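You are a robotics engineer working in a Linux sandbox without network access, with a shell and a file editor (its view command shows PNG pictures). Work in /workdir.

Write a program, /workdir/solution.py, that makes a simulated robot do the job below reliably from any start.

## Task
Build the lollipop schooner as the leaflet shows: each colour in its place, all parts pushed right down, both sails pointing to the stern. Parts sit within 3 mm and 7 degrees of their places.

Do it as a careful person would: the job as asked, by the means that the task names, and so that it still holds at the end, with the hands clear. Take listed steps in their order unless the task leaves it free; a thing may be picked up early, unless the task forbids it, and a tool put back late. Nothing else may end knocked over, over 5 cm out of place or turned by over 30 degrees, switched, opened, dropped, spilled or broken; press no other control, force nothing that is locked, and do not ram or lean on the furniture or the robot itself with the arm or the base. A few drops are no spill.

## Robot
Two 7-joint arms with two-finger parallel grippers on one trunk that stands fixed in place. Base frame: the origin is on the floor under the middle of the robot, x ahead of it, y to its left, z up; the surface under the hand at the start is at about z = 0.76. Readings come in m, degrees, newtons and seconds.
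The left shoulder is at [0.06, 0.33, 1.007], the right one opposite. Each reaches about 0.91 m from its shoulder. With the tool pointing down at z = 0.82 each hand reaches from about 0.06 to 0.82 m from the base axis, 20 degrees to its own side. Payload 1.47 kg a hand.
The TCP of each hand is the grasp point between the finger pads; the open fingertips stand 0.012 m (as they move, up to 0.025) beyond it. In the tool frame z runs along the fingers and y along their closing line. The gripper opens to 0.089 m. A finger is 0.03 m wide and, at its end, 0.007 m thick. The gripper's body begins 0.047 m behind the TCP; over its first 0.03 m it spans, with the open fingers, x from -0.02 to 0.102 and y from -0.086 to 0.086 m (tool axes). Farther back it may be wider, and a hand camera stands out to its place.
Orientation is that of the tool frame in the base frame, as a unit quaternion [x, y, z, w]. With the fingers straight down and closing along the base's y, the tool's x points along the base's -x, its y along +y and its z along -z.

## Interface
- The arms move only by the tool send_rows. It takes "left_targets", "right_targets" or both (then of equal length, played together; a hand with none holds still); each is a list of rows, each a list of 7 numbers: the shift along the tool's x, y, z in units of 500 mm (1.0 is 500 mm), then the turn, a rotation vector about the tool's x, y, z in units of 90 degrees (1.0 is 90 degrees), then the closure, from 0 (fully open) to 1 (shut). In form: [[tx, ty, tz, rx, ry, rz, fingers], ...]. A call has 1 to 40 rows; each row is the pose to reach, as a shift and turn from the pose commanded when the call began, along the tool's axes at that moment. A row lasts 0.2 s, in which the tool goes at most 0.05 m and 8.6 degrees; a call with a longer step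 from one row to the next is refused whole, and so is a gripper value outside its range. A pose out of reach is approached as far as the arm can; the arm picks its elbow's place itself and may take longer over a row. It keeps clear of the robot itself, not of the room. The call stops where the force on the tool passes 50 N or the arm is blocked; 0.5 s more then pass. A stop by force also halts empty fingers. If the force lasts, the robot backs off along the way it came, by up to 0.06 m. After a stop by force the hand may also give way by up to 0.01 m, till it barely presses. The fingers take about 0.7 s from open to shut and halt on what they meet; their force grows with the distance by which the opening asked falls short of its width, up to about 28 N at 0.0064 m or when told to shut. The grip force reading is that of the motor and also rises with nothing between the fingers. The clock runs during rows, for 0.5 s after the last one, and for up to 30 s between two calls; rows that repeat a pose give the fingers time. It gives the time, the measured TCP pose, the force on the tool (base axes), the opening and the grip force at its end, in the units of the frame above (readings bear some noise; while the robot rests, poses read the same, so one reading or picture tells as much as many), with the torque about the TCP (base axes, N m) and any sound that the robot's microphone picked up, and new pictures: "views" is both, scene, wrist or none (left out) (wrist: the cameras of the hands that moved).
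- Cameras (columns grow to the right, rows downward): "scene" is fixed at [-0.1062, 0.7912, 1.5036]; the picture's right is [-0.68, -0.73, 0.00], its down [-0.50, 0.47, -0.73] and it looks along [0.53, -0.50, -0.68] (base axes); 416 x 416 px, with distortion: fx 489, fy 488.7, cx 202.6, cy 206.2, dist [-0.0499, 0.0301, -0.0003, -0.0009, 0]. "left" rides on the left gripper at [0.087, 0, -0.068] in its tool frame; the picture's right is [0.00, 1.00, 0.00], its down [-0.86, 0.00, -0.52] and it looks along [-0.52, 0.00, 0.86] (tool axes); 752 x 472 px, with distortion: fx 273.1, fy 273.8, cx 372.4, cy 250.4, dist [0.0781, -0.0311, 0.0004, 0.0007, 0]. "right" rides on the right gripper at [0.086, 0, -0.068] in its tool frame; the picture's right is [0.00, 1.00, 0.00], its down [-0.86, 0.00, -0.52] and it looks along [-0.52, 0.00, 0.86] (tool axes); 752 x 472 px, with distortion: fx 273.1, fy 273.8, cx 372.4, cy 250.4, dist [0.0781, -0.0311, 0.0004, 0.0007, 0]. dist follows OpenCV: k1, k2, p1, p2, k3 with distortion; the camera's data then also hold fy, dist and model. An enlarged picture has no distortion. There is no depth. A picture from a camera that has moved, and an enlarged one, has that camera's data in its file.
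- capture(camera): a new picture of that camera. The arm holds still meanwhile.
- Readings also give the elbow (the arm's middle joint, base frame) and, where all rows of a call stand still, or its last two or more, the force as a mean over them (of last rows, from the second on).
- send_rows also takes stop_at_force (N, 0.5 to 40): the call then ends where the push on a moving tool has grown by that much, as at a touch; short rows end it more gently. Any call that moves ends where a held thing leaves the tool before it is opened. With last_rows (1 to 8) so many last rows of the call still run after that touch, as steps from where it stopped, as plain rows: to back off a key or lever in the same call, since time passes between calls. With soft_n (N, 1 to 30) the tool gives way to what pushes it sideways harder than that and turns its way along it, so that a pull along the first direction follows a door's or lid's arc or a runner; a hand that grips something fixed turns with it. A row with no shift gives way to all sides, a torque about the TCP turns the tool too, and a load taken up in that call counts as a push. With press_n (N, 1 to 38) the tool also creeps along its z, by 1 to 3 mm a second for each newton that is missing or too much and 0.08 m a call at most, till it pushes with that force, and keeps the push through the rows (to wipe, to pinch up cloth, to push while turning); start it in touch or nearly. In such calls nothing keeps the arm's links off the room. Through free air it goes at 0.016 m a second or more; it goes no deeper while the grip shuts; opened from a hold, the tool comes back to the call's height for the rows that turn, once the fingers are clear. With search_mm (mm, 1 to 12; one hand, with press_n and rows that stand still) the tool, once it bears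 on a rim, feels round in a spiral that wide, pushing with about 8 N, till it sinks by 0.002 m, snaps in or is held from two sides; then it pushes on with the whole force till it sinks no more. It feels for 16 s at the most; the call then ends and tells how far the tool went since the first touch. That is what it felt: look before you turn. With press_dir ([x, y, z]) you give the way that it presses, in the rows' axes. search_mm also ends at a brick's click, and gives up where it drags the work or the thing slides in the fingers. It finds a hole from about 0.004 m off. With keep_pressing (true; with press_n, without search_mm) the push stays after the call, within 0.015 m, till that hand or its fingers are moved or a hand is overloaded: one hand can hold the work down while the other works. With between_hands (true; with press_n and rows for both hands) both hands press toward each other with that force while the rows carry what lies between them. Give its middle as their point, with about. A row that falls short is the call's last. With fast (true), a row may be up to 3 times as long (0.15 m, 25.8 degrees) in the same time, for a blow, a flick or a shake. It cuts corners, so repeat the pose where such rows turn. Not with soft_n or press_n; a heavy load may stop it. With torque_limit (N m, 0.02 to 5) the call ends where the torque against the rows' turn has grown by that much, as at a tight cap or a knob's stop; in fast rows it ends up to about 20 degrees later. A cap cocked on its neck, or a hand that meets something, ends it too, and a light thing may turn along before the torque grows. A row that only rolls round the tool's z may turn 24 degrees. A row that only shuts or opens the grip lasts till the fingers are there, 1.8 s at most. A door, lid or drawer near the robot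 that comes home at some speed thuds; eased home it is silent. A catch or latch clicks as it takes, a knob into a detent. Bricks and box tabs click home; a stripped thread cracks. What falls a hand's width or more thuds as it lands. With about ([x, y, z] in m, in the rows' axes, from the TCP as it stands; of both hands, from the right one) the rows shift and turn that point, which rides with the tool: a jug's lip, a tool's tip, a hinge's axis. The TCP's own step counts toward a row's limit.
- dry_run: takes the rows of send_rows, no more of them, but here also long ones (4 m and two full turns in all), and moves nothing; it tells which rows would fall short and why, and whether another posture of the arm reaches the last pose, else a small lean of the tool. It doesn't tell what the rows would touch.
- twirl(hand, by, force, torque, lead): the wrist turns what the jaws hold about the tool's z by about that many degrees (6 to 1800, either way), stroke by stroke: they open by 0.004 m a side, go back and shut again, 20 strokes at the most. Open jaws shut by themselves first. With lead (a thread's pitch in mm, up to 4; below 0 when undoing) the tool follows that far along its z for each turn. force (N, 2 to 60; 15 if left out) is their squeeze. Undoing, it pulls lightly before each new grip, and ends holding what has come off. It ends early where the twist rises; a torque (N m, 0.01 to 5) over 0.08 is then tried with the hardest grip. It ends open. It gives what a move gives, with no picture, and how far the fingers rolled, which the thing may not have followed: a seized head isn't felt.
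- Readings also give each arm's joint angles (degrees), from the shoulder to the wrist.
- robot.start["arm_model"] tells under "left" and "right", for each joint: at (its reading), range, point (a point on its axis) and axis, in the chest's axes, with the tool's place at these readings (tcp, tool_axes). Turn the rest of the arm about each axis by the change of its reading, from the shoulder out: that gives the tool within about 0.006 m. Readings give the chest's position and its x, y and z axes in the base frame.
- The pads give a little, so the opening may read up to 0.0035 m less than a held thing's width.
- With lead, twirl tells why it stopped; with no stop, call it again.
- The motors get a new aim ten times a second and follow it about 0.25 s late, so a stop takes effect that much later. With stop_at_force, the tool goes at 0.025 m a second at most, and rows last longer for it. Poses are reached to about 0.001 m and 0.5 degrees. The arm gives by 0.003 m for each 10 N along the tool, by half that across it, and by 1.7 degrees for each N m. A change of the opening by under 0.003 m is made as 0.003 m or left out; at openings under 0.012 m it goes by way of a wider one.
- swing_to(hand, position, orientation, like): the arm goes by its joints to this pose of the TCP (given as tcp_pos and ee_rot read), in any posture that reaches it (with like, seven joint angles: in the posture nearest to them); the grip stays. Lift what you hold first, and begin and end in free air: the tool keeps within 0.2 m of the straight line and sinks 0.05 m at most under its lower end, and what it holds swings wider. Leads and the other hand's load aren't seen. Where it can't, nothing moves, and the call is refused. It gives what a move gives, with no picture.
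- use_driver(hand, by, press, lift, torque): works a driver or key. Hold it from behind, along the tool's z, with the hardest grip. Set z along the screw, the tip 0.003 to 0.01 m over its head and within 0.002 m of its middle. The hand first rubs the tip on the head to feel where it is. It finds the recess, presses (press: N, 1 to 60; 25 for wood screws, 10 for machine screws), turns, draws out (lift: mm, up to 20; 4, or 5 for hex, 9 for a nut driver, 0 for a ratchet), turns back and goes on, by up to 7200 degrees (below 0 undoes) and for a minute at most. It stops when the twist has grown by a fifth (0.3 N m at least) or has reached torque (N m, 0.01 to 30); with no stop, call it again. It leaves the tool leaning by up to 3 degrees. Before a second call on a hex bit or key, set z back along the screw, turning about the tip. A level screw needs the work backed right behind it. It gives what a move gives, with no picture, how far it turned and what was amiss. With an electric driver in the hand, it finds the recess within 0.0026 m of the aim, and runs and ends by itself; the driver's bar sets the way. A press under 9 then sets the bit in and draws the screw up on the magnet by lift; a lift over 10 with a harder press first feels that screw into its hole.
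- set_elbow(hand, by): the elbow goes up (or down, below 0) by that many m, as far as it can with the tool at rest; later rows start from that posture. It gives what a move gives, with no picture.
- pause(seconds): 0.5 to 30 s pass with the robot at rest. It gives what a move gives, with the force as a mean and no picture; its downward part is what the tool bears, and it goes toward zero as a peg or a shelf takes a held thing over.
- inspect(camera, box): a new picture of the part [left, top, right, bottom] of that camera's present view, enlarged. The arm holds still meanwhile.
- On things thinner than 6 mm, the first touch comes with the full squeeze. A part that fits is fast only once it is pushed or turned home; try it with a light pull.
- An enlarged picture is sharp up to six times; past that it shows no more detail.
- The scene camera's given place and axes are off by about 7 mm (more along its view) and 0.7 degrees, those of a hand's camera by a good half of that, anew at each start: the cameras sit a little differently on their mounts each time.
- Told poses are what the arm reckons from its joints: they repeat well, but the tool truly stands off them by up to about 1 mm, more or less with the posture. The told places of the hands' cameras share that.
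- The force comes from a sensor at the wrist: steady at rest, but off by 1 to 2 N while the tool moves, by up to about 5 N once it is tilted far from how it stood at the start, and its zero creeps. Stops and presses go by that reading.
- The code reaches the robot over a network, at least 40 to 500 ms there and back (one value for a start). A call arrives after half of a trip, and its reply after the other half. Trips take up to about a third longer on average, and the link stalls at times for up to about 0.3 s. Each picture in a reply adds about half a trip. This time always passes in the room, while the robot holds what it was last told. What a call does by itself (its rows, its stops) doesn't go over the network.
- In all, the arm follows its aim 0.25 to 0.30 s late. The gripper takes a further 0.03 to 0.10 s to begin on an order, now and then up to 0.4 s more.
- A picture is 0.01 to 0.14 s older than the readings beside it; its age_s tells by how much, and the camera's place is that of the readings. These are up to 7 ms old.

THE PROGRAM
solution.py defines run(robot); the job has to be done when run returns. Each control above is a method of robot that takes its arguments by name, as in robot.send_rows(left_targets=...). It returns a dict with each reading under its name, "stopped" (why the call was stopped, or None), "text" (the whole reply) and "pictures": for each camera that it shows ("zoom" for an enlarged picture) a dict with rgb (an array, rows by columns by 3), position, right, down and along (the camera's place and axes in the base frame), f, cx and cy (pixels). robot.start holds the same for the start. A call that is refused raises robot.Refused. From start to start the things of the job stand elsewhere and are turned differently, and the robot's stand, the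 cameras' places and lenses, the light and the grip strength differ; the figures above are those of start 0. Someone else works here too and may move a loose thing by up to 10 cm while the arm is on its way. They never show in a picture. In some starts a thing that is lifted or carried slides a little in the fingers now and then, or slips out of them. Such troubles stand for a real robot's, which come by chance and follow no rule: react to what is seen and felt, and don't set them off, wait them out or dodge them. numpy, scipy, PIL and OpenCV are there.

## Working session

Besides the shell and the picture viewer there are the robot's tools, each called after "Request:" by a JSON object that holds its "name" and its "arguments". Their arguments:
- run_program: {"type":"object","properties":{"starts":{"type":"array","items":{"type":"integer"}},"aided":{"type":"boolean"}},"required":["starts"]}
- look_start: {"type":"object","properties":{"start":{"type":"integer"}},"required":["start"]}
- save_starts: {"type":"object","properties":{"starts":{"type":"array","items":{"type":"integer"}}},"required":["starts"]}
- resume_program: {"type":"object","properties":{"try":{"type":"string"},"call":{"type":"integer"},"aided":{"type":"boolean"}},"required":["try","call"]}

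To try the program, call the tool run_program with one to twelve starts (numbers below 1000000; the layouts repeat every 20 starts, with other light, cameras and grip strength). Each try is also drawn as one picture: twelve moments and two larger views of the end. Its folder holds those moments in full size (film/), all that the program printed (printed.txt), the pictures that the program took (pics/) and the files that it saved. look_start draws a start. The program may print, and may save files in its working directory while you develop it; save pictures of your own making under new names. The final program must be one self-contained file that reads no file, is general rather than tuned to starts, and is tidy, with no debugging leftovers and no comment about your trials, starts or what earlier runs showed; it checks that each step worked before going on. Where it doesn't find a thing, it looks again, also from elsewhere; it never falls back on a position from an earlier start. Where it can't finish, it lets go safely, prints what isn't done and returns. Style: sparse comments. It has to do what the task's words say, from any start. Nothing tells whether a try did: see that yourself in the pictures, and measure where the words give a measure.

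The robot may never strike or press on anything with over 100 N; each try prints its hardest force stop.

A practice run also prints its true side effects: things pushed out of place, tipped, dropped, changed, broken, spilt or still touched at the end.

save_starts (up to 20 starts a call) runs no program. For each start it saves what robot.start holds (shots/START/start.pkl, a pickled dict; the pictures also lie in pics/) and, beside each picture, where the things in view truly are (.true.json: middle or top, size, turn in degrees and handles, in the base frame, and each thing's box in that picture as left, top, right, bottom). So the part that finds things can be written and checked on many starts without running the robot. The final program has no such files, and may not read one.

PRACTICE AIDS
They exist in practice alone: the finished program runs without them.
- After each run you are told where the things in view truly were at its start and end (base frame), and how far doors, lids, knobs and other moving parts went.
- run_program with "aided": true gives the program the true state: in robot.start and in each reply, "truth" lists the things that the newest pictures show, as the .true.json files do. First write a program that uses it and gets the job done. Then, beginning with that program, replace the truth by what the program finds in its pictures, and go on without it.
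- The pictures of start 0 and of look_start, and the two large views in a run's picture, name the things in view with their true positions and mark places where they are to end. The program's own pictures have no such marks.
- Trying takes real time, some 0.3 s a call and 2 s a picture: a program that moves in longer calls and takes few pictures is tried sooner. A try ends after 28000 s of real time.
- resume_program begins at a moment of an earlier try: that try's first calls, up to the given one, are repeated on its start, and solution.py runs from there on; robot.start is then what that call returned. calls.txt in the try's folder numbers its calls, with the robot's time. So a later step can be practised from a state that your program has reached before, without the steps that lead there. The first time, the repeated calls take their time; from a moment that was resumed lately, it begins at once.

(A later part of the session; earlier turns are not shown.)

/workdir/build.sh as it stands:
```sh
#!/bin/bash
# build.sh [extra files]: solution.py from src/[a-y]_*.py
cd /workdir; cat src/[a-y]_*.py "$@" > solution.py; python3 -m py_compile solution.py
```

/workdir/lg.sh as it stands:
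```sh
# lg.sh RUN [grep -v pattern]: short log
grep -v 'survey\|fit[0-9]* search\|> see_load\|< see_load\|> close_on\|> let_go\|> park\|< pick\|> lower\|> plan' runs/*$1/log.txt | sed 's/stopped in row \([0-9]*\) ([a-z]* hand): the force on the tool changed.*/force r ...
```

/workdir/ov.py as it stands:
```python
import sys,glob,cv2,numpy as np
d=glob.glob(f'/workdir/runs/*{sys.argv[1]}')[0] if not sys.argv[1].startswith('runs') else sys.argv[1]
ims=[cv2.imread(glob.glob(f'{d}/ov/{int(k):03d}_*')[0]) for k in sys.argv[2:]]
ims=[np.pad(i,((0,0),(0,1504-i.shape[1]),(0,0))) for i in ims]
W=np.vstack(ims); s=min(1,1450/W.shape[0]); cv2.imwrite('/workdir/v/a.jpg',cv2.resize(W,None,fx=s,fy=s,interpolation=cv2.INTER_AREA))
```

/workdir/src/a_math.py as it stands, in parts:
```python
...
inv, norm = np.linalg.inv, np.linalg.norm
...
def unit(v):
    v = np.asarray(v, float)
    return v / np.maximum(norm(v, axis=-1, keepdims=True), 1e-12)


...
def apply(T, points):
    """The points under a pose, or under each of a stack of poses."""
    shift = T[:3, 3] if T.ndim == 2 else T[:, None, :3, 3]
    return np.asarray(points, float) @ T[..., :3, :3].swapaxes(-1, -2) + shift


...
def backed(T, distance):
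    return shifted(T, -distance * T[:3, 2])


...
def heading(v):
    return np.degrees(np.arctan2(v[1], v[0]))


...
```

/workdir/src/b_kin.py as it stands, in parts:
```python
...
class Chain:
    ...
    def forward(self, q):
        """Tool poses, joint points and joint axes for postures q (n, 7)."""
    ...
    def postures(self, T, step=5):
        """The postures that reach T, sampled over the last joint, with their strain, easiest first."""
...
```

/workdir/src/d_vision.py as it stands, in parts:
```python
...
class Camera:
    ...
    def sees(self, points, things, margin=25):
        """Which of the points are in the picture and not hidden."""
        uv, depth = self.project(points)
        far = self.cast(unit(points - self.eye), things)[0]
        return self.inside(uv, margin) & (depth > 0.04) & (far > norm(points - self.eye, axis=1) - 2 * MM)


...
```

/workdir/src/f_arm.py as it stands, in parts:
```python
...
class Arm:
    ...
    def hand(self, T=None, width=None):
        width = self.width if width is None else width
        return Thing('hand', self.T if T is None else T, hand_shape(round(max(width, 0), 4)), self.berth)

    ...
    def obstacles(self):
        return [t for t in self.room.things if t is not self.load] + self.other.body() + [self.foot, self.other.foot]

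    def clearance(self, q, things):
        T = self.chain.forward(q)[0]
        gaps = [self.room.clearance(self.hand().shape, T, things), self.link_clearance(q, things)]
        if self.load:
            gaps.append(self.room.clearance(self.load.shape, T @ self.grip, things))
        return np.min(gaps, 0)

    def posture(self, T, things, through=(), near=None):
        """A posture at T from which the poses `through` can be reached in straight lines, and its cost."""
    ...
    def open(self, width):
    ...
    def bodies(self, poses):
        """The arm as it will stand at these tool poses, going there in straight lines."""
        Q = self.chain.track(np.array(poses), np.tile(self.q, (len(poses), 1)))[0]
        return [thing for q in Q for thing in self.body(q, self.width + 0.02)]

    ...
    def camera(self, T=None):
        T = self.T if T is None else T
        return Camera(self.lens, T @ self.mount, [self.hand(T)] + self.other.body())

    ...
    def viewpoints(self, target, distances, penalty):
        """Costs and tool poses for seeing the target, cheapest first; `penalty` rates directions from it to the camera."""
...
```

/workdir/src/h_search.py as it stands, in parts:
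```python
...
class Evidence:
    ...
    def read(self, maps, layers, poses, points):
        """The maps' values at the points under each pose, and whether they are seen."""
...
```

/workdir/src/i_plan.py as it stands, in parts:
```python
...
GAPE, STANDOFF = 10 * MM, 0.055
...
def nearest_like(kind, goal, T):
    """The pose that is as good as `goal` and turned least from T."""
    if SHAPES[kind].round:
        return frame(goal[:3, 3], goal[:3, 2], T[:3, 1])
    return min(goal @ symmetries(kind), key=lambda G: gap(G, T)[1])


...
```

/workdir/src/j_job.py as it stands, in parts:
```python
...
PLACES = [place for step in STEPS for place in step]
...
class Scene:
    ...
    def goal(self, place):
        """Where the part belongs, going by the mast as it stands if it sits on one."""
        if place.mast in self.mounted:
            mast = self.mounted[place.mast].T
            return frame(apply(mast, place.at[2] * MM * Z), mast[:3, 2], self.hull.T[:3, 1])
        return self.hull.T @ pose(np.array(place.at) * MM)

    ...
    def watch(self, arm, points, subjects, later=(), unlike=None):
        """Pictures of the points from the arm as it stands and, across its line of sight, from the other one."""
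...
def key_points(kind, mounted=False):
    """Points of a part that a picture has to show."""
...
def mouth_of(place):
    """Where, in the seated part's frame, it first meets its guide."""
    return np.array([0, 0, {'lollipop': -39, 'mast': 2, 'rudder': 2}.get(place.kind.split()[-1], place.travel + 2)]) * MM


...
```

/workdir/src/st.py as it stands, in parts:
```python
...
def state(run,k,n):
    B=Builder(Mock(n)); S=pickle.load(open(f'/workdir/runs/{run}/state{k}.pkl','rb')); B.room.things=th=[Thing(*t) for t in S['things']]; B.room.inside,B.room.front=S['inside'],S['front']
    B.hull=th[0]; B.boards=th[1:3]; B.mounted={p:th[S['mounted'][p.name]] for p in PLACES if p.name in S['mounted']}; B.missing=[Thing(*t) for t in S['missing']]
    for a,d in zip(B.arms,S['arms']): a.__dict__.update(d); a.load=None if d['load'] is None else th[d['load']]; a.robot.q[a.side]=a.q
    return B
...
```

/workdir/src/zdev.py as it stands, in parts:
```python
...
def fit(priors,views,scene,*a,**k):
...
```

```bash
cd /workdir; ls runs/027_start26 runs/027_start26/film | grep -v state; cat > tr.sh <<'E'
# tr.sh RUN [before] [after]: log round troubles
bash lg.sh $1 | grep -v ' hull sup\|< insert\|> insert\|> verify\|> pick\|< plan\|park True\|fit[0-9]* look_over\|check_all\|< lower True\|< verify' | cut -c1-130 | grep -B${2:-7} -A${3:-2} 'TROUBLE\|CRASH\|SHUT\|BACKOUT\|REFUSED'
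E
bash tr.sh 027_start26 9; echo ======; bash tr.sh 027_start35 22; echo =====; bash tr.sh 027_start28 9
```

```text
runs/027_start26:
calls.txt
film
film.png
log.txt
ov
pics
printed.txt
solution.py

runs/027_start26/film:
00_0s.png
01_42s.png
02_103s.png
03_130s.png
04_192s.png
05_272s.png
06_373s.png
07_521s.png
08_723s.png
09_845s.png
10_1009s.png
11_1140s.png
 43 103 fit5 look_again cabin sup 0.77/181 moved[-1.2 -1.9 0.3] 1.4deg err[-0.8 -1.8 1.6] tilt 1/0
 45 109 < close_on True width 42.0
 53 123 fit6 see_load cabin sup 0.78/309 moved[ 0.4 1.7 -1. ] 0.6deg err[0.8 0.6 1.2] tilt 0/0
 56 127 fit7 see_load cabin sup 0.77/305 moved[-0.2 -0.1 0.2] 0.2deg err[1.3 0.5 1.4] tilt 0/0
 61 134 fit8 verify cabin sup 0.85/451 moved[ 0.6 -0.2 0.1] 0.5deg err[0.8 0.3 1.4] tilt 0/0
 61 134 > free rudder
 67 152 fit9 look_again rudder sup 0.71/211 moved[-0.7 0.8 -0.1] 1.6deg err[-0.7 0.8 2. ] tilt 88/84
 69 158 < close_on True width 38.9
 70 160 STOP send_rows stopped in row 7 (right hand): the held thing left the tool
 72 163 TROUBLE the rudder did not come along
 72 163 > locate rudder
 72 163 > look_over [ 574.8 -262.3 785. ] 0.125 0
--
 94 222 > free rudder
 97 232 fit17 look_again teal lollipop sup 0.84/260 moved[-0.6 1. 0.3] 2.8deg err[-1.3 -0.3 0.2] tilt 89/90
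 99 237 < close_on True width 24.9
 100 240 > set_down right
 102 248 STOP send_rows force row 13
 104 251 > free rudder
 107 259 fit18 look_again rudder sup 0.72/209 moved[-1. 2.1 -0.1] 2.5deg err[-0.8 0.4 1.8] tilt 85/84
 109 265 < close_on True width 38.3
 110 268 STOP send_rows stopped in row 12 (right hand): the held thing left the tool
 112 272 TROUBLE the rudder did not come along
 112 272 > locate rudder
 112 272 > look_over [ 571.9 -261.3 785. ] 0.125 0
--
 139 329 fit24 see_load rudder sup 0.65/315 moved[-0.9 -0.7 -3. ] 1.9deg err[-0.2 -1.5 -1.9] tilt 91/91
 141 335 < close_on True width 13.9
 143 338 < pass_on left 
 155 357 fit25 see_load rudder sup 0.80/237 moved[ 0.1 0.3 -1.1] 0.5deg err[ 1.3 0.7 -1.7] tilt 1/0
 158 360 fit26 see_load rudder sup 0.77/233 moved[-0.1 -0.1 -0. ] 0.2deg err[ 1. 0.7 -0.7] tilt 0/0
 159 364 STOP send_rows force row 5
 160 367 STOP send_rows force row 8
 166 376 fit27 verify rudder sup 0.76/320 moved[0.2 0.6 0.2] 0.8deg err[ 0.5 0.8 -0.3] tilt 1/0
 166 376 > mount lifebuoy lifebuoy right cost 3.2 w40 tilts [2, 0] at[ 0. -6. 18.7]
 166 376 BACKOUT left False
 166 376 BACKOUT left False
 166 376 BACKOUT left False
 175 409 fit28 look_again lifebuoy sup 0.84/260 moved[0.7 0.9 0.1] 1.9deg err[1.1 0.7 1.2] tilt 0/0
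 177 414 < close_on True width 40.0
--
 281 618 < close_on True width 26.1
 288 629 fit45 see_load teal lollipop sup 0.74/395 moved[ 1.7 -0.6 -2. ] 2.6deg err[ 1.7 -2.4 -0.7] tilt 2/1
 292 634 fit46 see_load teal lollipop sup 0.71/358 moved[-0.6 0.6 0.7] 2.2deg err[ 1. -1.3 -0.8] tilt 2/1
 293 638 STOP send_rows force row 10
 297 642 fit47 verify teal lollipop sup 0.80/391 moved[-0.2 -0.1 0.2] 1.8deg err[ 1.6 -1.8 0.3] tilt 2/2
 297 642 > mount teal lollipop aft starboard lollipop right cost 2.4 w26 tilts [48, 45] at[20.3 -0. 7.5]
 301 656 fit48 look_again teal lollipop sup 0.79/165 moved[ 1.3 0.9 -1.3] 1.4deg err[0.9 0. 1.8] tilt 89/90
 303 661 < close_on True width 24.9
 311 677 fit49 see_load teal lollipop sup 0.80/329 moved[ 0.8 -4.2 -1. ] 4.4deg err[-1.2 -2. 0.4] tilt 2/2
 312 680 BACKOUT left False
 314 680 fit50 see_load teal lollipop sup 0.80/309 moved[-0. 0. -0.] 0.5deg err[-1.3 -1.7 0.5] tilt 0/2
 315 686 STOP send_rows force row 5
 315 686 < lower False left [ 0. 0.5 23.5] F[0.8 1.7 0.2] w24.9
 316 687 BACKOUT left False
 318 687 fit51 see_load teal lollipop sup 0.78/288 moved[-0.1 -0.5 1.1] 1.0deg err[-1.5 -2.2 -0.1] tilt 1/1
 319 692 STOP send_rows force row 5
 319 692 < lower False left [ 0.7 0.3 23.3] F[0.8 1.6 0.2] w24.9
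 322 694 fit52 see_load teal lollipop sup 0.80/295 moved[-0.2 -0.1 0.4] 0.5deg err[-1.4 -1.8 -0.2] tilt 0/1
 323 697 STOP send_rows force row 5
 323 697 < lower False left [-1. 1.5 23.4] F[1.3 1.4 1.1] w24.9
 324 698 BACKOUT left False
 326 698 fit53 see_load teal lollipop sup 0.79/303 moved[-0.3 -0.2 0.6] 0.8deg err[-1.4 -2. 0.1] tilt 1/1
 327 704 STOP send_rows force row 4
 327 704 < lower False left [-0.4 1. 23.8] F[1.3 1.8 0.5] w25.2
 328 706 TROUBLE the aft starboard lollipop does not go on
 328 706 > recover 
 330 710 > set_down right
 339 738 STOP send_rows force row 13
 341 742 < set_down None cpu 11
 341 742 < recover None cpu 11
 341 742 > locate teal lollipop
 341 742 > look_over [534.1 11.7 785. ] 0.125 0
 353 762 > mount teal lollipop aft starboard lollipop right cost 2.4 w26 tilts [49, 39] at[16.1 -4.2 9. ]
 360 782 fit56 look_again teal lollipop sup 0.88/260 moved[-0.6 -0.5 -0.4] 2.6deg err[ 1.2 -2.8 1.8] tilt 78/80
 362 787 < close_on True width 26.1
 375 812 fit57 see_load teal lollipop sup 0.76/426 moved[ 2.1 0.9 -2.2] 2.6deg err[ 1. 0.8 -0.1] tilt 1/2
 376 815 BACKOUT left False
 378 815 fit58 see_load teal lollipop sup 0.77/443 moved[ 0.2 -0. -0.1] 0.2deg err[ 1.4 0.3 -0.6] tilt 0/0
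 383 826 fit59 verify teal lollipop sup 0.83/456 moved[-0.9 0.2 -0.3] 2.6deg err[-0.7 0.9 0.1] tilt 2/2
 383 826 > mount red lollipop fore starboard lollipop right cost 2.9 w26 tilts [39, 50] at[-13.9 -5.9 12.6]
 389 848 fit60 look_again red lollipop sup 0.84/260 moved[-0.6 2.7 -1.2] 1.4deg err[-1.4 0.6 1.9] tilt 88/90
 391 853 < close_on True width 24.9
 400 870 fit61 see_load red lollipop sup 0.77/469 moved[ 5.4 -1.6 -1.1] 4.0deg err[1.4 0.5 1.3] tilt 4/4
 405 878 fit62 see_load red lollipop sup 0.75/437 moved[ 0.1 -0.1 -0. ] 1.3deg err[1.8 0.2 1.7] tilt 0/1
 410 886 fit63 verify red lollipop sup 0.83/451 moved[-0.8 -0.3 -0.5] 0.2deg err[0.6 0.9 1.3] tilt 0/0
 410 886 > mount white sail mainsail left cost 1.2 w3 tilts [1, 0] at[-52. 0. 58.3]
 410 886 BACKOUT right False
 410 886 BACKOUT right False
 410 886 BACKOUT right False
 410 886 BACKOUT right False
 410 886 BACKOUT right False
 410 886 BACKOUT right False
 410 886 < park False cpu 14
 422 924 fit64 look_again white sail sup 0.77/176 moved[0.4 0.6 0.2] 0.5deg err[ 1.5 -0.7 0.8] tilt 1/1
--
 489 1048 > mount yellow pennant fore pennant left cost 1.9 w14 tilts [3, 1] at[ 6. -0. 29.8]
 492 1056 fit76 look_again yellow pennant sup 0.79/161 moved[-0.1 1.2 -0.9] 3.8deg err[ 1.2 0.4 -0.3] tilt 1/0
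 494 1061 < close_on True width 13.9
 502 1075 fit77 see_load yellow pennant sup 0.71/213 moved[-0.1 -0. -0.9] 1.6deg err[-0.2 -1. -0.9] tilt 3/2
 502 1075 fit77 see_load mast sup 0.77/231 moved[ 1.2 -0.7 1. ] 0.2deg err[ 0.7 -1.6 -0.2] tilt 2/2
 505 1078 fit78 see_load yellow pennant sup 0.68/212 moved[-0.2 -0.2 0.3] 0.5deg err[-0.6 -1.3 -0.1] tilt 1/0
 505 1078 fit78 see_load mast sup 0.77/217 moved[ 0.3 -0.3 0.1] 0.3deg err[ 1. -1.9 -0.1] tilt 1/2
 510 1085 fit79 verify yellow pennant sup 0.82/357 moved[-0.6 -1.1 -1. ] 4.3deg err[-0.4 -1.6 0. ] tilt 6/5
 510 1085 fit79 verify mast sup 0.75/149 moved[-0.4 -0.5 0. ] 0.4deg err[ 0.6 -1.4 -0.1] tilt 1/2
 524 1112 BACKOUT right False
 529 1125 REFUSED swing_to it found no way there; nothing moved
 534 1130 fit94 verify red sail sup 0.82/400 moved[-1.5 0.7 2.6] 0.7deg err[ 0.1 -0.5 0.6] tilt 1/2
 534 1130 fit94 verify mast sup 0.78/194 moved[-1.7 1.1 0.8] 0.4deg err[ 0.1 -0.3 -0.9] tilt 1/2
======
 170 341 fit27 see_load lifebuoy sup 0.74/520 moved[-0.3 0.4 0. ] 1.9deg err[-0.7 -0.3 -0.1] tilt 2/2
 173 344 fit28 see_load lifebuoy sup 0.76/520 moved[-0. -0. -0.] 0.2deg err[-1.1 -0.7 -0.7] tilt 0/1
 174 346 STOP send_rows force row 7
 178 350 fit29 verify lifebuoy sup 0.79/520 moved[ 0.6 -0.4 0.3] 0.3deg err[-1.2 -0.7 0. ] tilt 0/0
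 178 350 > mount mast main mast left cost 0.1 w10 tilts [0, 0] at[ 0. 0. 119.7]
 185 366 fit30 look_again mast sup 0.74/199 moved[0.8 0.2 0.2] 0.2deg err[ 0.9 -0.3 0.5] tilt 0/0
 187 370 < close_on True width 9.9
 194 381 fit31 see_load mast sup 0.69/246 moved[-0.2 -0.7 -0.4] 0.3deg err[-0.6 0.4 -0. ] tilt 0/0
 197 383 fit32 see_load mast sup 0.68/253 moved[ 0.1 -0. 0.2] 0.4deg err[-0.3 -0.7 -0. ] tilt 0/0
 198 387 STOP send_rows force row 10
 202 390 fit33 verify mast sup 0.78/442 moved[-0.4 -0.3 0.7] 6.3deg err[ 0. -0.7 0.8] tilt 0/0
 202 390 > mount mast foremast left cost 0.2 w10 tilts [0, 0] at[ 0. 0. 125.7]
 207 400 fit34 look_again mast sup 0.82/199 moved[0. 0.1 0. ] 0.2deg err[-0.2 -0.3 0.8] tilt 0/0
 209 404 < close_on True width 9.9
 219 423 fit35 see_load mast sup 0.77/233 moved[ 0.7 -0. -0.7] 0.9deg err[ 0.4 -0.1 -0.5] tilt 0/0
 222 426 fit36 see_load mast sup 0.77/230 moved[ 0. 0.1 -0.1] 0.7deg err[ 0.7 0.5 -0.4] tilt 0/0
 223 430 STOP send_rows force row 10
 227 434 fit37 verify mast sup 0.79/409 moved[ 0.3 1. -0.7] 0.8deg err[-0. 1. -1.] tilt 0/0
 227 434 > mount red lollipop aft port lollipop right cost 1.5 w26 tilts [35, 45] at[20.3 -0. 7.5]
 234 450 fit38 look_again red lollipop sup 0.84/260 moved[-0.2 0.2 0.1] 0.6deg err[ 0.1 -0.3 -0.1] tilt 79/80
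 236 454 < close_on True width 25.5
 247 472 fit39 see_load red lollipop sup 0.73/441 moved[ 0.9 -1.2 -0.4] 1.8deg err[-0.4 -0.5 -0.3] tilt 2/1
 248 475 BACKOUT left False
 252 484 fit40 see_load red lollipop sup 0.70/424 moved[ 0.8 -1.2 -0.2] 0.6deg err[ 0.8 -2.2 0.1] tilt 0/1
 253 488 STOP send_rows force row 10
 257 492 fit41 verify red lollipop sup 0.77/393 moved[ 0.3 0.7 -0.9] 2.4deg err[ 0.4 -2. -0.4] tilt 0/0
 257 492 > mount teal lollipop fore port lollipop right cost 1.5 w26 tilts [47, 30] at[16.1 -0. 9.9]
 261 505 fit42 look_again teal lollipop sup 0.83/260 moved[-0.5 -0.4 -0.1] 2.3deg err[-0.4 -0.7 0.9] tilt 70/71
 263 509 < close_on True width 25.5
 271 525 fit43 see_load teal lollipop sup 0.71/494 moved[-0.7 1. -1.1] 1.6deg err[-0.3 -0.6 -0.5] tilt 1/1
 272 528 BACKOUT left False
 272 528 BACKOUT left False
 276 540 fit44 see_load teal lollipop sup 0.64/461 moved[ 1.3 -1. 0.1] 1.1deg err[ 1.4 -0.6 0.1] tilt 1/0
 277 544 STOP send_rows force row 10
--
 383 737 > mount red sail foresail left cost 1.1 w3 tilts [1, 0] at[-28. 0. 76.3]
 388 750 fit61 look_again red sail sup 0.77/126 moved[ 0.2 0.1 -0.1] 0.9deg err[ 0.1 -1. 0.7] tilt 2/1
 390 755 < close_on True width 2.9
 398 769 fit62 see_load red sail sup 0.78/193 moved[-0.4 0.3 -1. ] 0.5deg err[-0.5 -0.7 -1. ] tilt 1/0
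 398 769 fit62 see_load mast sup 0.77/130 moved[ 1.7 -1.1 -0. ] 0.8deg err[-1. 0. 0.] tilt 1/0
 401 772 fit63 see_load red sail sup 0.79/183 moved[0.3 0.2 0.1] 0.5deg err[-0.1 -0.5 -1. ] tilt 1/1
 401 772 fit63 see_load mast sup 0.71/160 moved[ 0.4 -0.3 -0.2] 0.3deg err[-0.5 -0.3 -0.2] tilt 1/0
 402 780 STOP send_rows force row 34
 407 785 fit64 verify red sail sup 0.76/203 moved[-0.2 3. -1.5] 3.9deg err[-0.2 -1.2 -0.8] tilt 3/3
 407 785 fit64 verify mast sup 0.82/170 moved[-1. 3.3 0.4] 1.9deg err[-0.5 -0. 0.2] tilt 1/2
 407 785 > mount blue pennant main pennant left cost 2.0 w14 tilts [2, 1] at[ 9. -0. 29.8]
 411 794 fit65 look_again blue pennant sup 0.79/170 moved[ 0.2 -0.2 0.1] 1.1deg err[-0.4 -0.7 1.2] tilt 2/0
 413 798 < close_on True width 14.0
 423 817 fit66 see_load blue pennant sup 0.73/199 moved[ 0.5 -0.6 -1.8] 3.4deg err[-0.2 -0.6 -0.6] tilt 4/3
 423 817 fit66 see_load mast sup 0.70/204 moved[-0.6 -0.3 -0.4] 0.4deg err[ 0.4 -0.9 0.8] tilt 1/1
 426 819 fit67 see_load blue pennant sup 0.74/207 moved[ 0.1 1. -0.9] 0.5deg err[ 0.2 0.9 -1.6] tilt 1/1
 426 819 fit67 see_load mast sup 0.74/206 moved[-0.3 -0.2 -0.6] 0.4deg err[ 0.1 -1.1 0.2] tilt 1/1
 433 831 fit68 verify blue pennant sup 0.81/384 moved[ 0.1 1. -1.6] 1.6deg err[-0.2 -0. -1.2] tilt 3/2
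 433 831 fit68 verify mast sup 0.79/118 moved[ 0.1 1.1 -0. ] 0.2deg err[0.3 0. 0.2] tilt 1/1
 433 831 > mount yellow pennant fore pennant left cost 2.0 w14 tilts [15, 14] at[ 0.1 -0. 33.5]
 441 846 fit69 look_again yellow pennant sup 0.77/164 moved[1.2 0.2 0.6] 1.2deg err[ 0.5 -0.5 1.1] tilt 0/0
 443 851 < close_on True width 14.0
 447 857 REFUSED swing_to it found no way there; nothing moved
 456 870 fit70 see_load yellow pennant sup 0.68/224 moved[ 0.1 0. -0.2] 2.2deg err[-0.3 -1. 0.7] tilt 3/2
 456 870 fit70 see_load mast sup 0.76/230 moved[ 0.7 -0.2 0.5] 0.4deg err[ 0.2 -0.2 0.7] tilt 1/2
 459 872 fit71 see_load yellow pennant sup 0.66/215 moved[ 0.2 -0.4 0.3] 0.9deg err[-0.4 -0.8 0.2] tilt 1/1
 459 872 fit71 see_load mast sup 0.76/224 moved[-0.2 -0.4 0.2] 0.1deg err[-0. -0.6 0.9] tilt 1/2
 459 872 fit72 see_load yellow pennant sup 0.61/257 moved[ 0.1 -0.7 -0.6] 2.1deg err[-0.3 -1.5 -0.4] tilt 179/1
 460 874 > pass_on left fore pennant
 473 897 fit73 see_load yellow pennant sup 0.61/316 moved[-0.4 -1.2 -1.6] 5.3deg err[ 0.3 -1.5 -0.6] tilt 106/71
 473 897 fit74 see_load yellow pennant sup 0.65/318 moved[-0.6 2.6 0.6] 2.1deg err[-0.3 1. 0.1] tilt 72/71
 473 897 TROUBLE the yellow pennant cannot be passed to the other hand
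 473 897 > recover 
 475 903 > set_down left
 479 910 REFUSED swing_to it found no way there; nothing moved
 481 911 REFUSED swing_to it found no way there; nothing moved
 483 913 REFUSED swing_to it found no way there; nothing moved
 484 916 STOP send_rows force row 9
 489 931 STOP send_rows force row 13
 491 934 > locate yellow pennant
 491 934 > look_over [ 452.3 -126.2 785. ] 0.125 0
 506 954 > mount yellow pennant fore pennant right cost 1.4 w14 tilts [9, 14] at[ 5.1 -0. 29.1]
 509 960 fit78 look_again yellow pennant sup 0.78/166 moved[-0.5 0.5 0.3] 1.8deg err[ 0. -0.2 -1.1] tilt 22/19
 511 965 < close_on True width 14.0
 519 979 fit79 see_load yellow pennant sup 0.69/206 moved[ 0.4 1.1 -0.1] 2.9deg err[ 0.6 0.8 -0.5] tilt 1/3
 519 979 fit79 see_load mast sup 0.74/183 moved[-2.9 1.5 1. ] 1.0deg err[ 0.6 -0.1 -0.3] tilt 2/2
 519 979 fit80 see_load yellow pennant sup 0.54/299 moved[-0.2 -2. 1.1] 5.8deg err[ 0.4 -1.2 0.6] tilt 173/3
 520 982 > pass_on right fore pennant
 532 1001 fit81 see_load yellow pennant sup 0.58/317 moved[-0.2 -0.2 -1.2] 3.3deg err[-0.2 0.5 -0.2] tilt 96/86
 532 1001 fit82 see_load yellow pennant sup 0.60/285 moved[ 0.3 -0.6 0.2] 4.0deg err[ 0. -0. 0.] tilt 87/86
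 545 1026 fit83 see_load yellow pennant sup 0.68/208 moved[ 0.9 -1.1 -0.7] 1.6deg err[ 0.1 -1.3 -0.3] tilt 30/30
 547 1032 < close_on True width 2.3
 549 1035 < pass_on left 
 556 1046 fit84 see_load yellow pennant sup 0.79/130 moved[-1.2 -0.4 0.2] 0.9deg err[-1.6 -0.3 -0.1] tilt 1/2
 556 1046 fit84 see_load mast sup 0.40/112 moved[-0.2 0.6 1. ] 0.7deg err[0.5 0.5 0.7] tilt 3/2
 559 1050 fit85 see_load yellow pennant sup 0.73/150 moved[ 0.4 0.4 -0.2] 0.8deg err[-1.3 0. -0.3] tilt 2/2
 559 1050 fit85 see_load mast sup 0.68/178 moved[-0.2 -1.5 0. ] 1.0deg err[ 0.3 -1. 0.7] tilt 2/2
 563 1055 fit86 see_load yellow pennant sup 0.66/137 moved[ 0.1 -0.9 3.8] 0.7deg err[-0.6 -1.3 3.9] tilt 3/2
 563 1055 fit86 see_load mast sup 0.55/57 moved[-0.8 -0. 0. ] 0.2deg err[-0.6 -1. 0.8] tilt 2/2
 566 1057 fit87 see_load yellow pennant sup 0.75/126 moved[-0. 0.4 -2.2] 1.2deg err[-0.5 -0.5 1.1] tilt 1/2
 566 1057 fit87 see_load mast sup 0.41/42 moved[-1.6 3.1 -0.1] 2.3deg err[-2.2 2.1 0.6] tilt 4/2
 566 1057 TROUBLE the place of the fore pennant is not to be seen
 566 1057 > find_again hull
 577 1074 fit89 see_load yellow pennant sup 0.66/147 moved[-0. 0.2 -1.4] 0.7deg err[-0.6 -0.8 0.8] tilt 4/5
 577 1074 fit89 see_load mast sup 0.33/106 moved[0.2 0.1 0.3] 0.2deg err[-1.9 2.7 1.1] tilt 4/2
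 581 1080 fit90 see_load yellow pennant sup 0.71/149 moved[-1.5 0.5 0.5] 2.8deg err[-2.4 -0.4 1.3] tilt 3/5
 581 1080 fit90 see_load mast sup 0.61/190 moved[-0.2 -3.4 -0.9] 1.9deg err[-2.2 -0.7 0.2] tilt 3/2
 585 1087 fit91 see_load yellow pennant sup 0.75/136 moved[ 1.2 -0.4 -1.5] 3.1deg err[-1.1 0. -0.4] tilt 5/6
 585 1087 fit91 see_load mast sup 0.33/94 moved[-0.4 -0.1 0.7] 0.3deg err[-2.6 -0.8 0.9] tilt 3/2
 585 1087 TROUBLE the place of the fore pennant is not to be seen
 585 1087 > find_again hull
 596 1103 fit93 see_load yellow pennant sup 0.67/146 moved[-0.3 -2.3 1.3] 0.3deg err[-1.7 -2.5 0.3] tilt 3/3
 596 1103 fit93 see_load mast sup 0.33/127 moved[-2.5 -1.2 0.8] 2.2deg err[-5.6 -1.7 1.8] tilt 3/2
 599 1107 fit94 see_load yellow pennant sup 0.81/149 moved[-2.3 2.5 -0.9] 4.7deg err[-4.1 0. -0.6] tilt 7/3
 599 1107 fit94 see_load mast sup 0.50/286 moved[0.1 2.2 1.6] 1.5deg err[-5.5 0.5 3.4] tilt 3/2
 599 1107 TROUBLE the place of the fore pennant is not to be seen
 599 1107 > find_again hull
 604 1114 TROUBLE no way to hold the yellow pennant for its place
 604 1114 > recover 
 606 1119 > set_down left
=====
 139 268 < close_on True width 10.1
 144 275 fit22 see_load mast sup 0.79/303 moved[ 0.1 -1.8 -0.6] 0.7deg err[-0.4 -0.5 -0.4] tilt 1/0
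 147 277 fit23 see_load mast sup 0.79/300 moved[ 0. -0.1 0.2] 0.6deg err[ 0. -0.8 0.2] tilt 0/1
 148 279 STOP send_rows force row 5
 153 285 fit24 verify mast sup 0.83/494 moved[0.5 0.4 0.3] 1.8deg err[-0.8 0.5 0.3] tilt 0/0
 153 285 > mount red lollipop aft port lollipop right cost 0.7 w26 tilts [4, 45] at[11.8 -0. 11.8]
 159 299 fit25 look_again red lollipop sup 0.77/140 moved[-0.5 0.1 -0.2] 2.8deg err[-0.1 1.8 0.3] tilt 46/48
 161 304 < close_on True width 26.0
 162 307 > pass_on right aft port lollipop
 162 307 TROUBLE the red lollipop cannot be passed to the other hand
 162 307 > recover 
 164 312 > set_down right
 167 320 STOP send_rows force row 13
 169 324 > locate red lollipop
 169 324 > look_over [ 669.1 -285.9 785. ] 0.125 0
 177 333 > mount red lollipop aft port lollipop right cost 1.6 w26 tilts [36, 45] at[20.3 -0. 7.5]
 181 346 fit29 look_again red lollipop sup 0.65/144 moved[ 0.6 -0.1 -0.3] 1.5deg err[-0. 2.6 0.6] tilt 79/80
 183 350 < close_on True width 25.5
 191 363 fit30 see_load red lollipop sup 0.73/211 moved[-0.8 -0.5 -0.3] 1.7deg err[-1.1 1.1 -0.9] tilt 2/0
 192 365 BACKOUT left False
 196 375 fit31 see_load red lollipop sup 0.75/185 moved[ 0.9 -0.9 0.7] 2.6deg err[ 0. 0.5 -0.2] tilt 3/2
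 199 377 fit32 see_load red lollipop sup 0.74/180 moved[-0.4 0.8 0.9] 1.8deg err[-0.4 0.8 0.3] tilt 2/3
--
 243 475 STOP send_rows force row 13
 245 478 < set_down None 
 245 478 < free None cpu 10
 245 478 > locate teal lollipop
 245 478 > look_over [ 675.8 -222.4 785. ] 0.125 0
 254 492 > mount teal lollipop aft starboard lollipop right cost 3.5 w26 tilts [60, 38] at[16.1 -4.2 9. ]
 258 504 fit42 look_again teal lollipop sup 0.78/260 moved[-0.3 -0.5 -0.3] 1.0deg err[-0.2 1.6 0.7] tilt 89/90
 260 508 < close_on True width 26.0
 270 526 fit43 see_load teal lollipop sup 0.75/432 moved[-0. 0.7 -0.8] 1.4deg err[-0.1 1.8 0.3] tilt 1/1
 271 528 BACKOUT left False
 275 539 fit44 see_load teal lollipop sup 0.73/484 moved[-0.1 0.1 0.1] 1.0deg err[-1.1 2. 0.1] tilt 1/1
 276 542 STOP send_rows force row 10
```

```bash
cd /workdir; grep -A3 '> pick rudder' runs/027_start26/log.txt | grep pick | cut -c1-150; grep -c BACKOUT runs/027*/log.txt; grep 'hull sup' runs/027_start26/log.txt | sed -n '22,30p' | cut -c1-130; python3 ov.py 027_start35 71 84 87 89
```

```text
runs/027_start23/log.txt:1
runs/027_start26/log.txt:14
runs/027_start28/log.txt:2
runs/027_start35/log.txt:3
 292   634       fit46 see_load hull sup 0.79/283 moved[0.5 0.1 0.1] 0.3deg err[ 2.3 -1.2  0.6] tilt 0/0
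 297   642     fit47 verify hull sup 0.79/348 moved[-0.3 -1.1  1.4] 0.2deg err[ 2.  -2.4  1.9] tilt 0/0
 311   677       fit49 see_load hull sup 0.79/345 moved[-2.5  0.5  0.4] 0.1deg err[-0.5 -1.9  0.9] tilt 0/0
 314   680       fit50 see_load hull sup 0.80/286 moved[-0.4  0.1  0.2] 0.1deg err[-1.  -1.8  0.7] tilt 0/0
 318   687       fit51 see_load hull sup 0.79/288 moved[ 0.  -0.1  0.2] 0.1deg err[-0.9 -1.9  0.7] tilt 0/0
 322   694       fit52 see_load hull sup 0.79/285 moved[0.4 0.1 0.1] 0.1deg err[-0.5 -1.8  0.6] tilt 0/0
 326   698       fit53 see_load hull sup 0.81/266 moved[-0.  -0.3  0.5] 0.1deg err[-0.6 -2.   1. ] tilt 0/0
 353   762     fit54 look_over hull sup 0.79/862 moved[ 1.1 -0.8  0.9] 0.3deg err[ 0.5 -2.8  1.4] tilt 0/0
 375   812       fit57 see_load hull sup 0.81/338 moved[0.9 3.3 0.6] 0.4deg err[1.3 0.5 1.1] tilt 0/0
```

View /workdir/v/a.jpg

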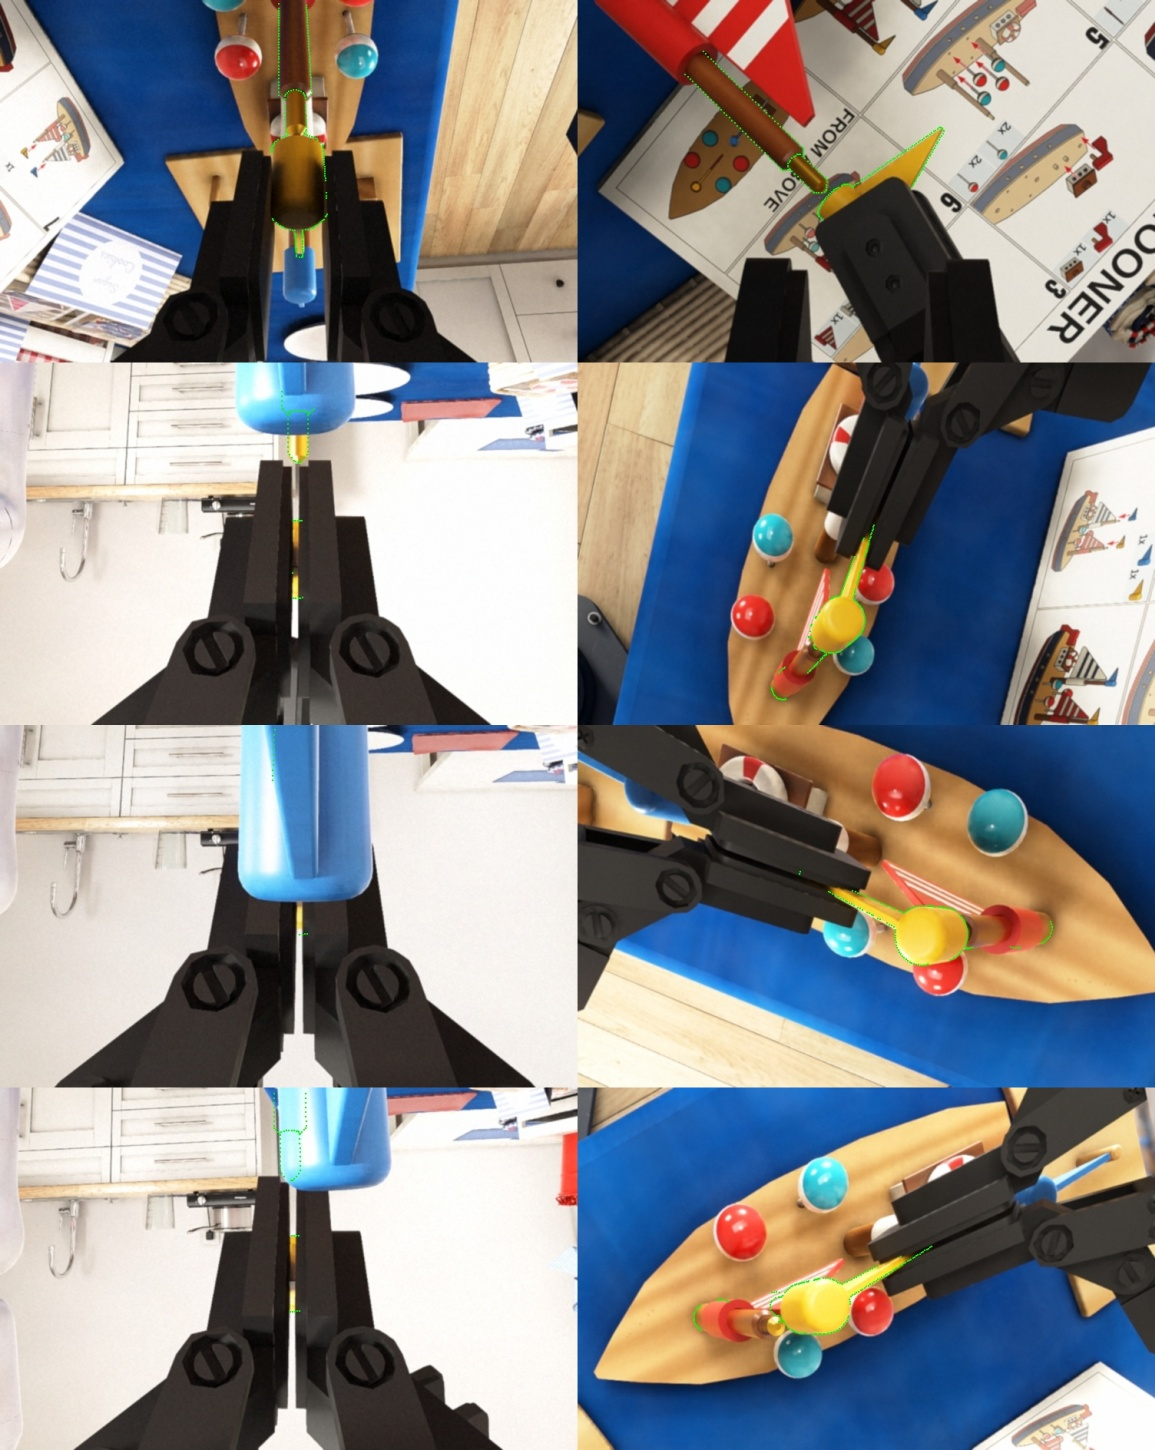

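```bash
cd /workdir; export OMP_NUM_THREADS=1 OPENBLAS_NUM_THREADS=1; ./build.sh; grep 'rudder' runs/027_start26/log.txt | head -20 | cut -c1-150; ls runs/027_start26/*.pkl | tr '\n' ' '; cat > /tmp/a.py <<'E'
exec(open('/workdir/src/st.py').read())
B=state('027_start26',328,26); L,R=B.arms; L.robot.B=B
place=PLACES[7]; part=R.load; print(place.name,'R tcp',R.T[:3,3]*1e3,R.T[:3,2],R.T[:3,0],'L',L.T[:3,3]*1e3,np.degrees(L.q).round())
_r=Arm.route
def route(s,g):
    t0=time.time(); p=_r(s,g); th=s.obstacles(); T=s.chain.forward(g)[0][0]
    print('route',len(p),'goal',T[:3,3]*1e3,T[:3,2],np.degrees(g).round(),'cl',s.clearance([s.q,g],th)*1e3,(s.clearance(np.linspace(s.q,g,15),th)*1e3).round(),round(time.time()-t0,1)); return p
Arm.route=route
mouth=apply(B.goal(place),mouth_of(place)); pts=np.vstack([mouth,apply(part.T,key_points(part.kind))]); print(mouth*1e3)
T=nearest_like(part.kind,B.goal(place),part.T)@inv(R.grip)
for k in range(2):
    t0=time.time(); v=B.watch(R,pts,[part,B.hull],[T,backed(T,STANDOFF)]); print(len(v),time.time()-t0)
own=unit(R.camera().eye-pts.mean(0)); print('own',own)
opts=L.viewpoints(pts.mean(0),(0.17,.22,.3),lambda w:0); th=L.obstacles()+R.bodies([R.T,T,backed(T,STANDOFF)]); hid=[t for t in B.room.things if t not in (part,B.hull)]
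room=B.room.clearance(L.hand().shape,np.array([T for _,T in opts]),th); print(len(opts),(room>0.018).sum())
res={}
for (c,P),r in zip(opts,room):
    if r>0.018 and len(L.chain.postures(P,15)[0]):
        w=unit(L.camera(P).eye-pts.mean(0)); key=(round(np.degrees(np.arcsin(w[2]))),round(heading(w)))
        if key not in res or res[key][1]==np.inf: res[key]=(L.camera(P).sees(pts,hid).mean(),L.posture(P,th,near=L.q)[1],c)
for k,v in sorted(res.items()): print(k,np.round(v,1),end='; ')
E
python3 /tmp/a.py
```

```text
  38    67   fit3 search rudder sup 0.73/282 moved[ 0.3 -0.   0.2] 1.7deg err[-0.   0.   2.1] tilt 87/84
  38    67 > plan  rudder rudder 0.002
  61   134 > plan  rudder rudder 0.002
  61   134 > plan  rudder rudder 0.0011
  61   134 > free  rudder
  61   134   > pick  rudder  right cost 2.1 w38 tilts [13] at[-6.  15.6 26.7]
  67   152     fit9 look_again rudder sup 0.71/211 moved[-0.7  0.8 -0.1] 1.6deg err[-0.7  0.8  2. ] tilt 88/84
  67   152     > close_on  right rudder  0.038
  72   163     TROUBLE the rudder did not come along
  72   163 > locate  rudder
  82   181     fit15 search rudder sup 0.71/319 moved[ 0.3 -0.1 -0.1] 3.2deg err[ 0.3 -1.7  2. ] tilt 85/84
  82   181 > plan  rudder rudder 0.002
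  82   181 > plan  rudder rudder 0.0011
  82   181 > free  rudder
  94   222 > plan  rudder rudder 0.002
  94   222 > plan  rudder rudder 0.0011
  94   222 > free  rudder
 104   251 > plan  rudder rudder 0.002
 104   251 > plan  rudder rudder 0.0011
 104   251 > free  rudder
runs/027_start26/state112.pkl runs/027_start26/state166.pkl runs/027_start26/state195.pkl runs/027_start26/state222.pkl runs/027_start26/state245.pkl runs/027_start26/state276.pkl runs/027_start26/state297.pkl runs/027_start26/state328.pkl runs/027_start26/state383.pkl runs/027_start26/state410.pkl runs/027_start26/state442.pkl runs/027_start26/state464.pkl runs/027_start26/state489.pkl runs/027_start26/state510.pkl runs/027_start26/state534.pkl runs/027_start26/state61.pkl runs/027_start26/state72.pkl aft starboard lollipop R tcp [434.  151.2 888.8] [ 0.6 -0.4 -0.7] [ 0.6 -0.5  0.7] L [558.1 244.9 976.2] [-15.  19.  20.  92.  11.  85.  50.]
[452.2 135.1 812.4]
2 0.41710424423217773
2 0.1647346019744873
own [-0.1  0.   1. ]
2265 160
(20, -168) [0.8 2.7 2.9]; (20, -144) [0.5 7.7 2.4]; (20, -120) [0.  4.2 2. ]; (20, -96) [1.  6.5 1.8]; (20, 24) [0.8 4.8 1.6]; (20, 48) [0.8 2.9 1.2]; (20, 72) [0.8 1.5 1.3]; (20, 96) [0.8 7.  2.1]; (20, 120) [0.8 3.4 2.6]; (32, -144) [0.8 2.8 2.3]; (32, -120) [1.  8.4 1.9]; (32, -96) [1.  2.9 2.3]; (32, -72) [1.  6.6 1.8]; (32, 24) [0.8 1.4 1.3]; (32, 48) [1.  0.1 1. ]; (32, 72) [0.8 1.6 1.3]; (32, 96) [0.8 2.6 1.7]; (45, -120) [1.  6.3 1.5]; (45, -96) [1.  1.1 1.3]; (45, -72) [1.  inf 2.2]; (45, -48) [0.  inf 1.5]; (45, -24) [1.  inf 1.1]; (45, 0) [1.  0.4 1.2]; (45, 24) [1. 0. 1.]; (45, 48) [1.  0.  0.9]; (45, 72) [0.8 0.1 1.3]; (45, 96) [0.8 4.2 1.6]; (58, -120) [1.  5.9 2.4]; (58, -96) [1.  5.2 1.5]; (58, -72) [1.  6.1 1.4]; (58, -48) [0.  inf 1.8]; (58, 0) [1.  1.1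 1.5]; (58, 24) [1.  0.2 1.2]; (58, 48) [1.  3.4 1.1]; (58, 72) [1.  1.1 1.2]; (58, 96) [0.2 2.  1.3]; (72, -120) [0.8 inf 1.6]; (72, -96) [1.  inf 1.6]; (72, -72) [1.  inf 1.6]; (72, 24) [1.  0.3 1.1]; (72, 48) [0.2 0.4 1.2]; (72, 72) [0.2 0.8 1.1]; (72, 96) [0.2 1.9 1.1]; 
```

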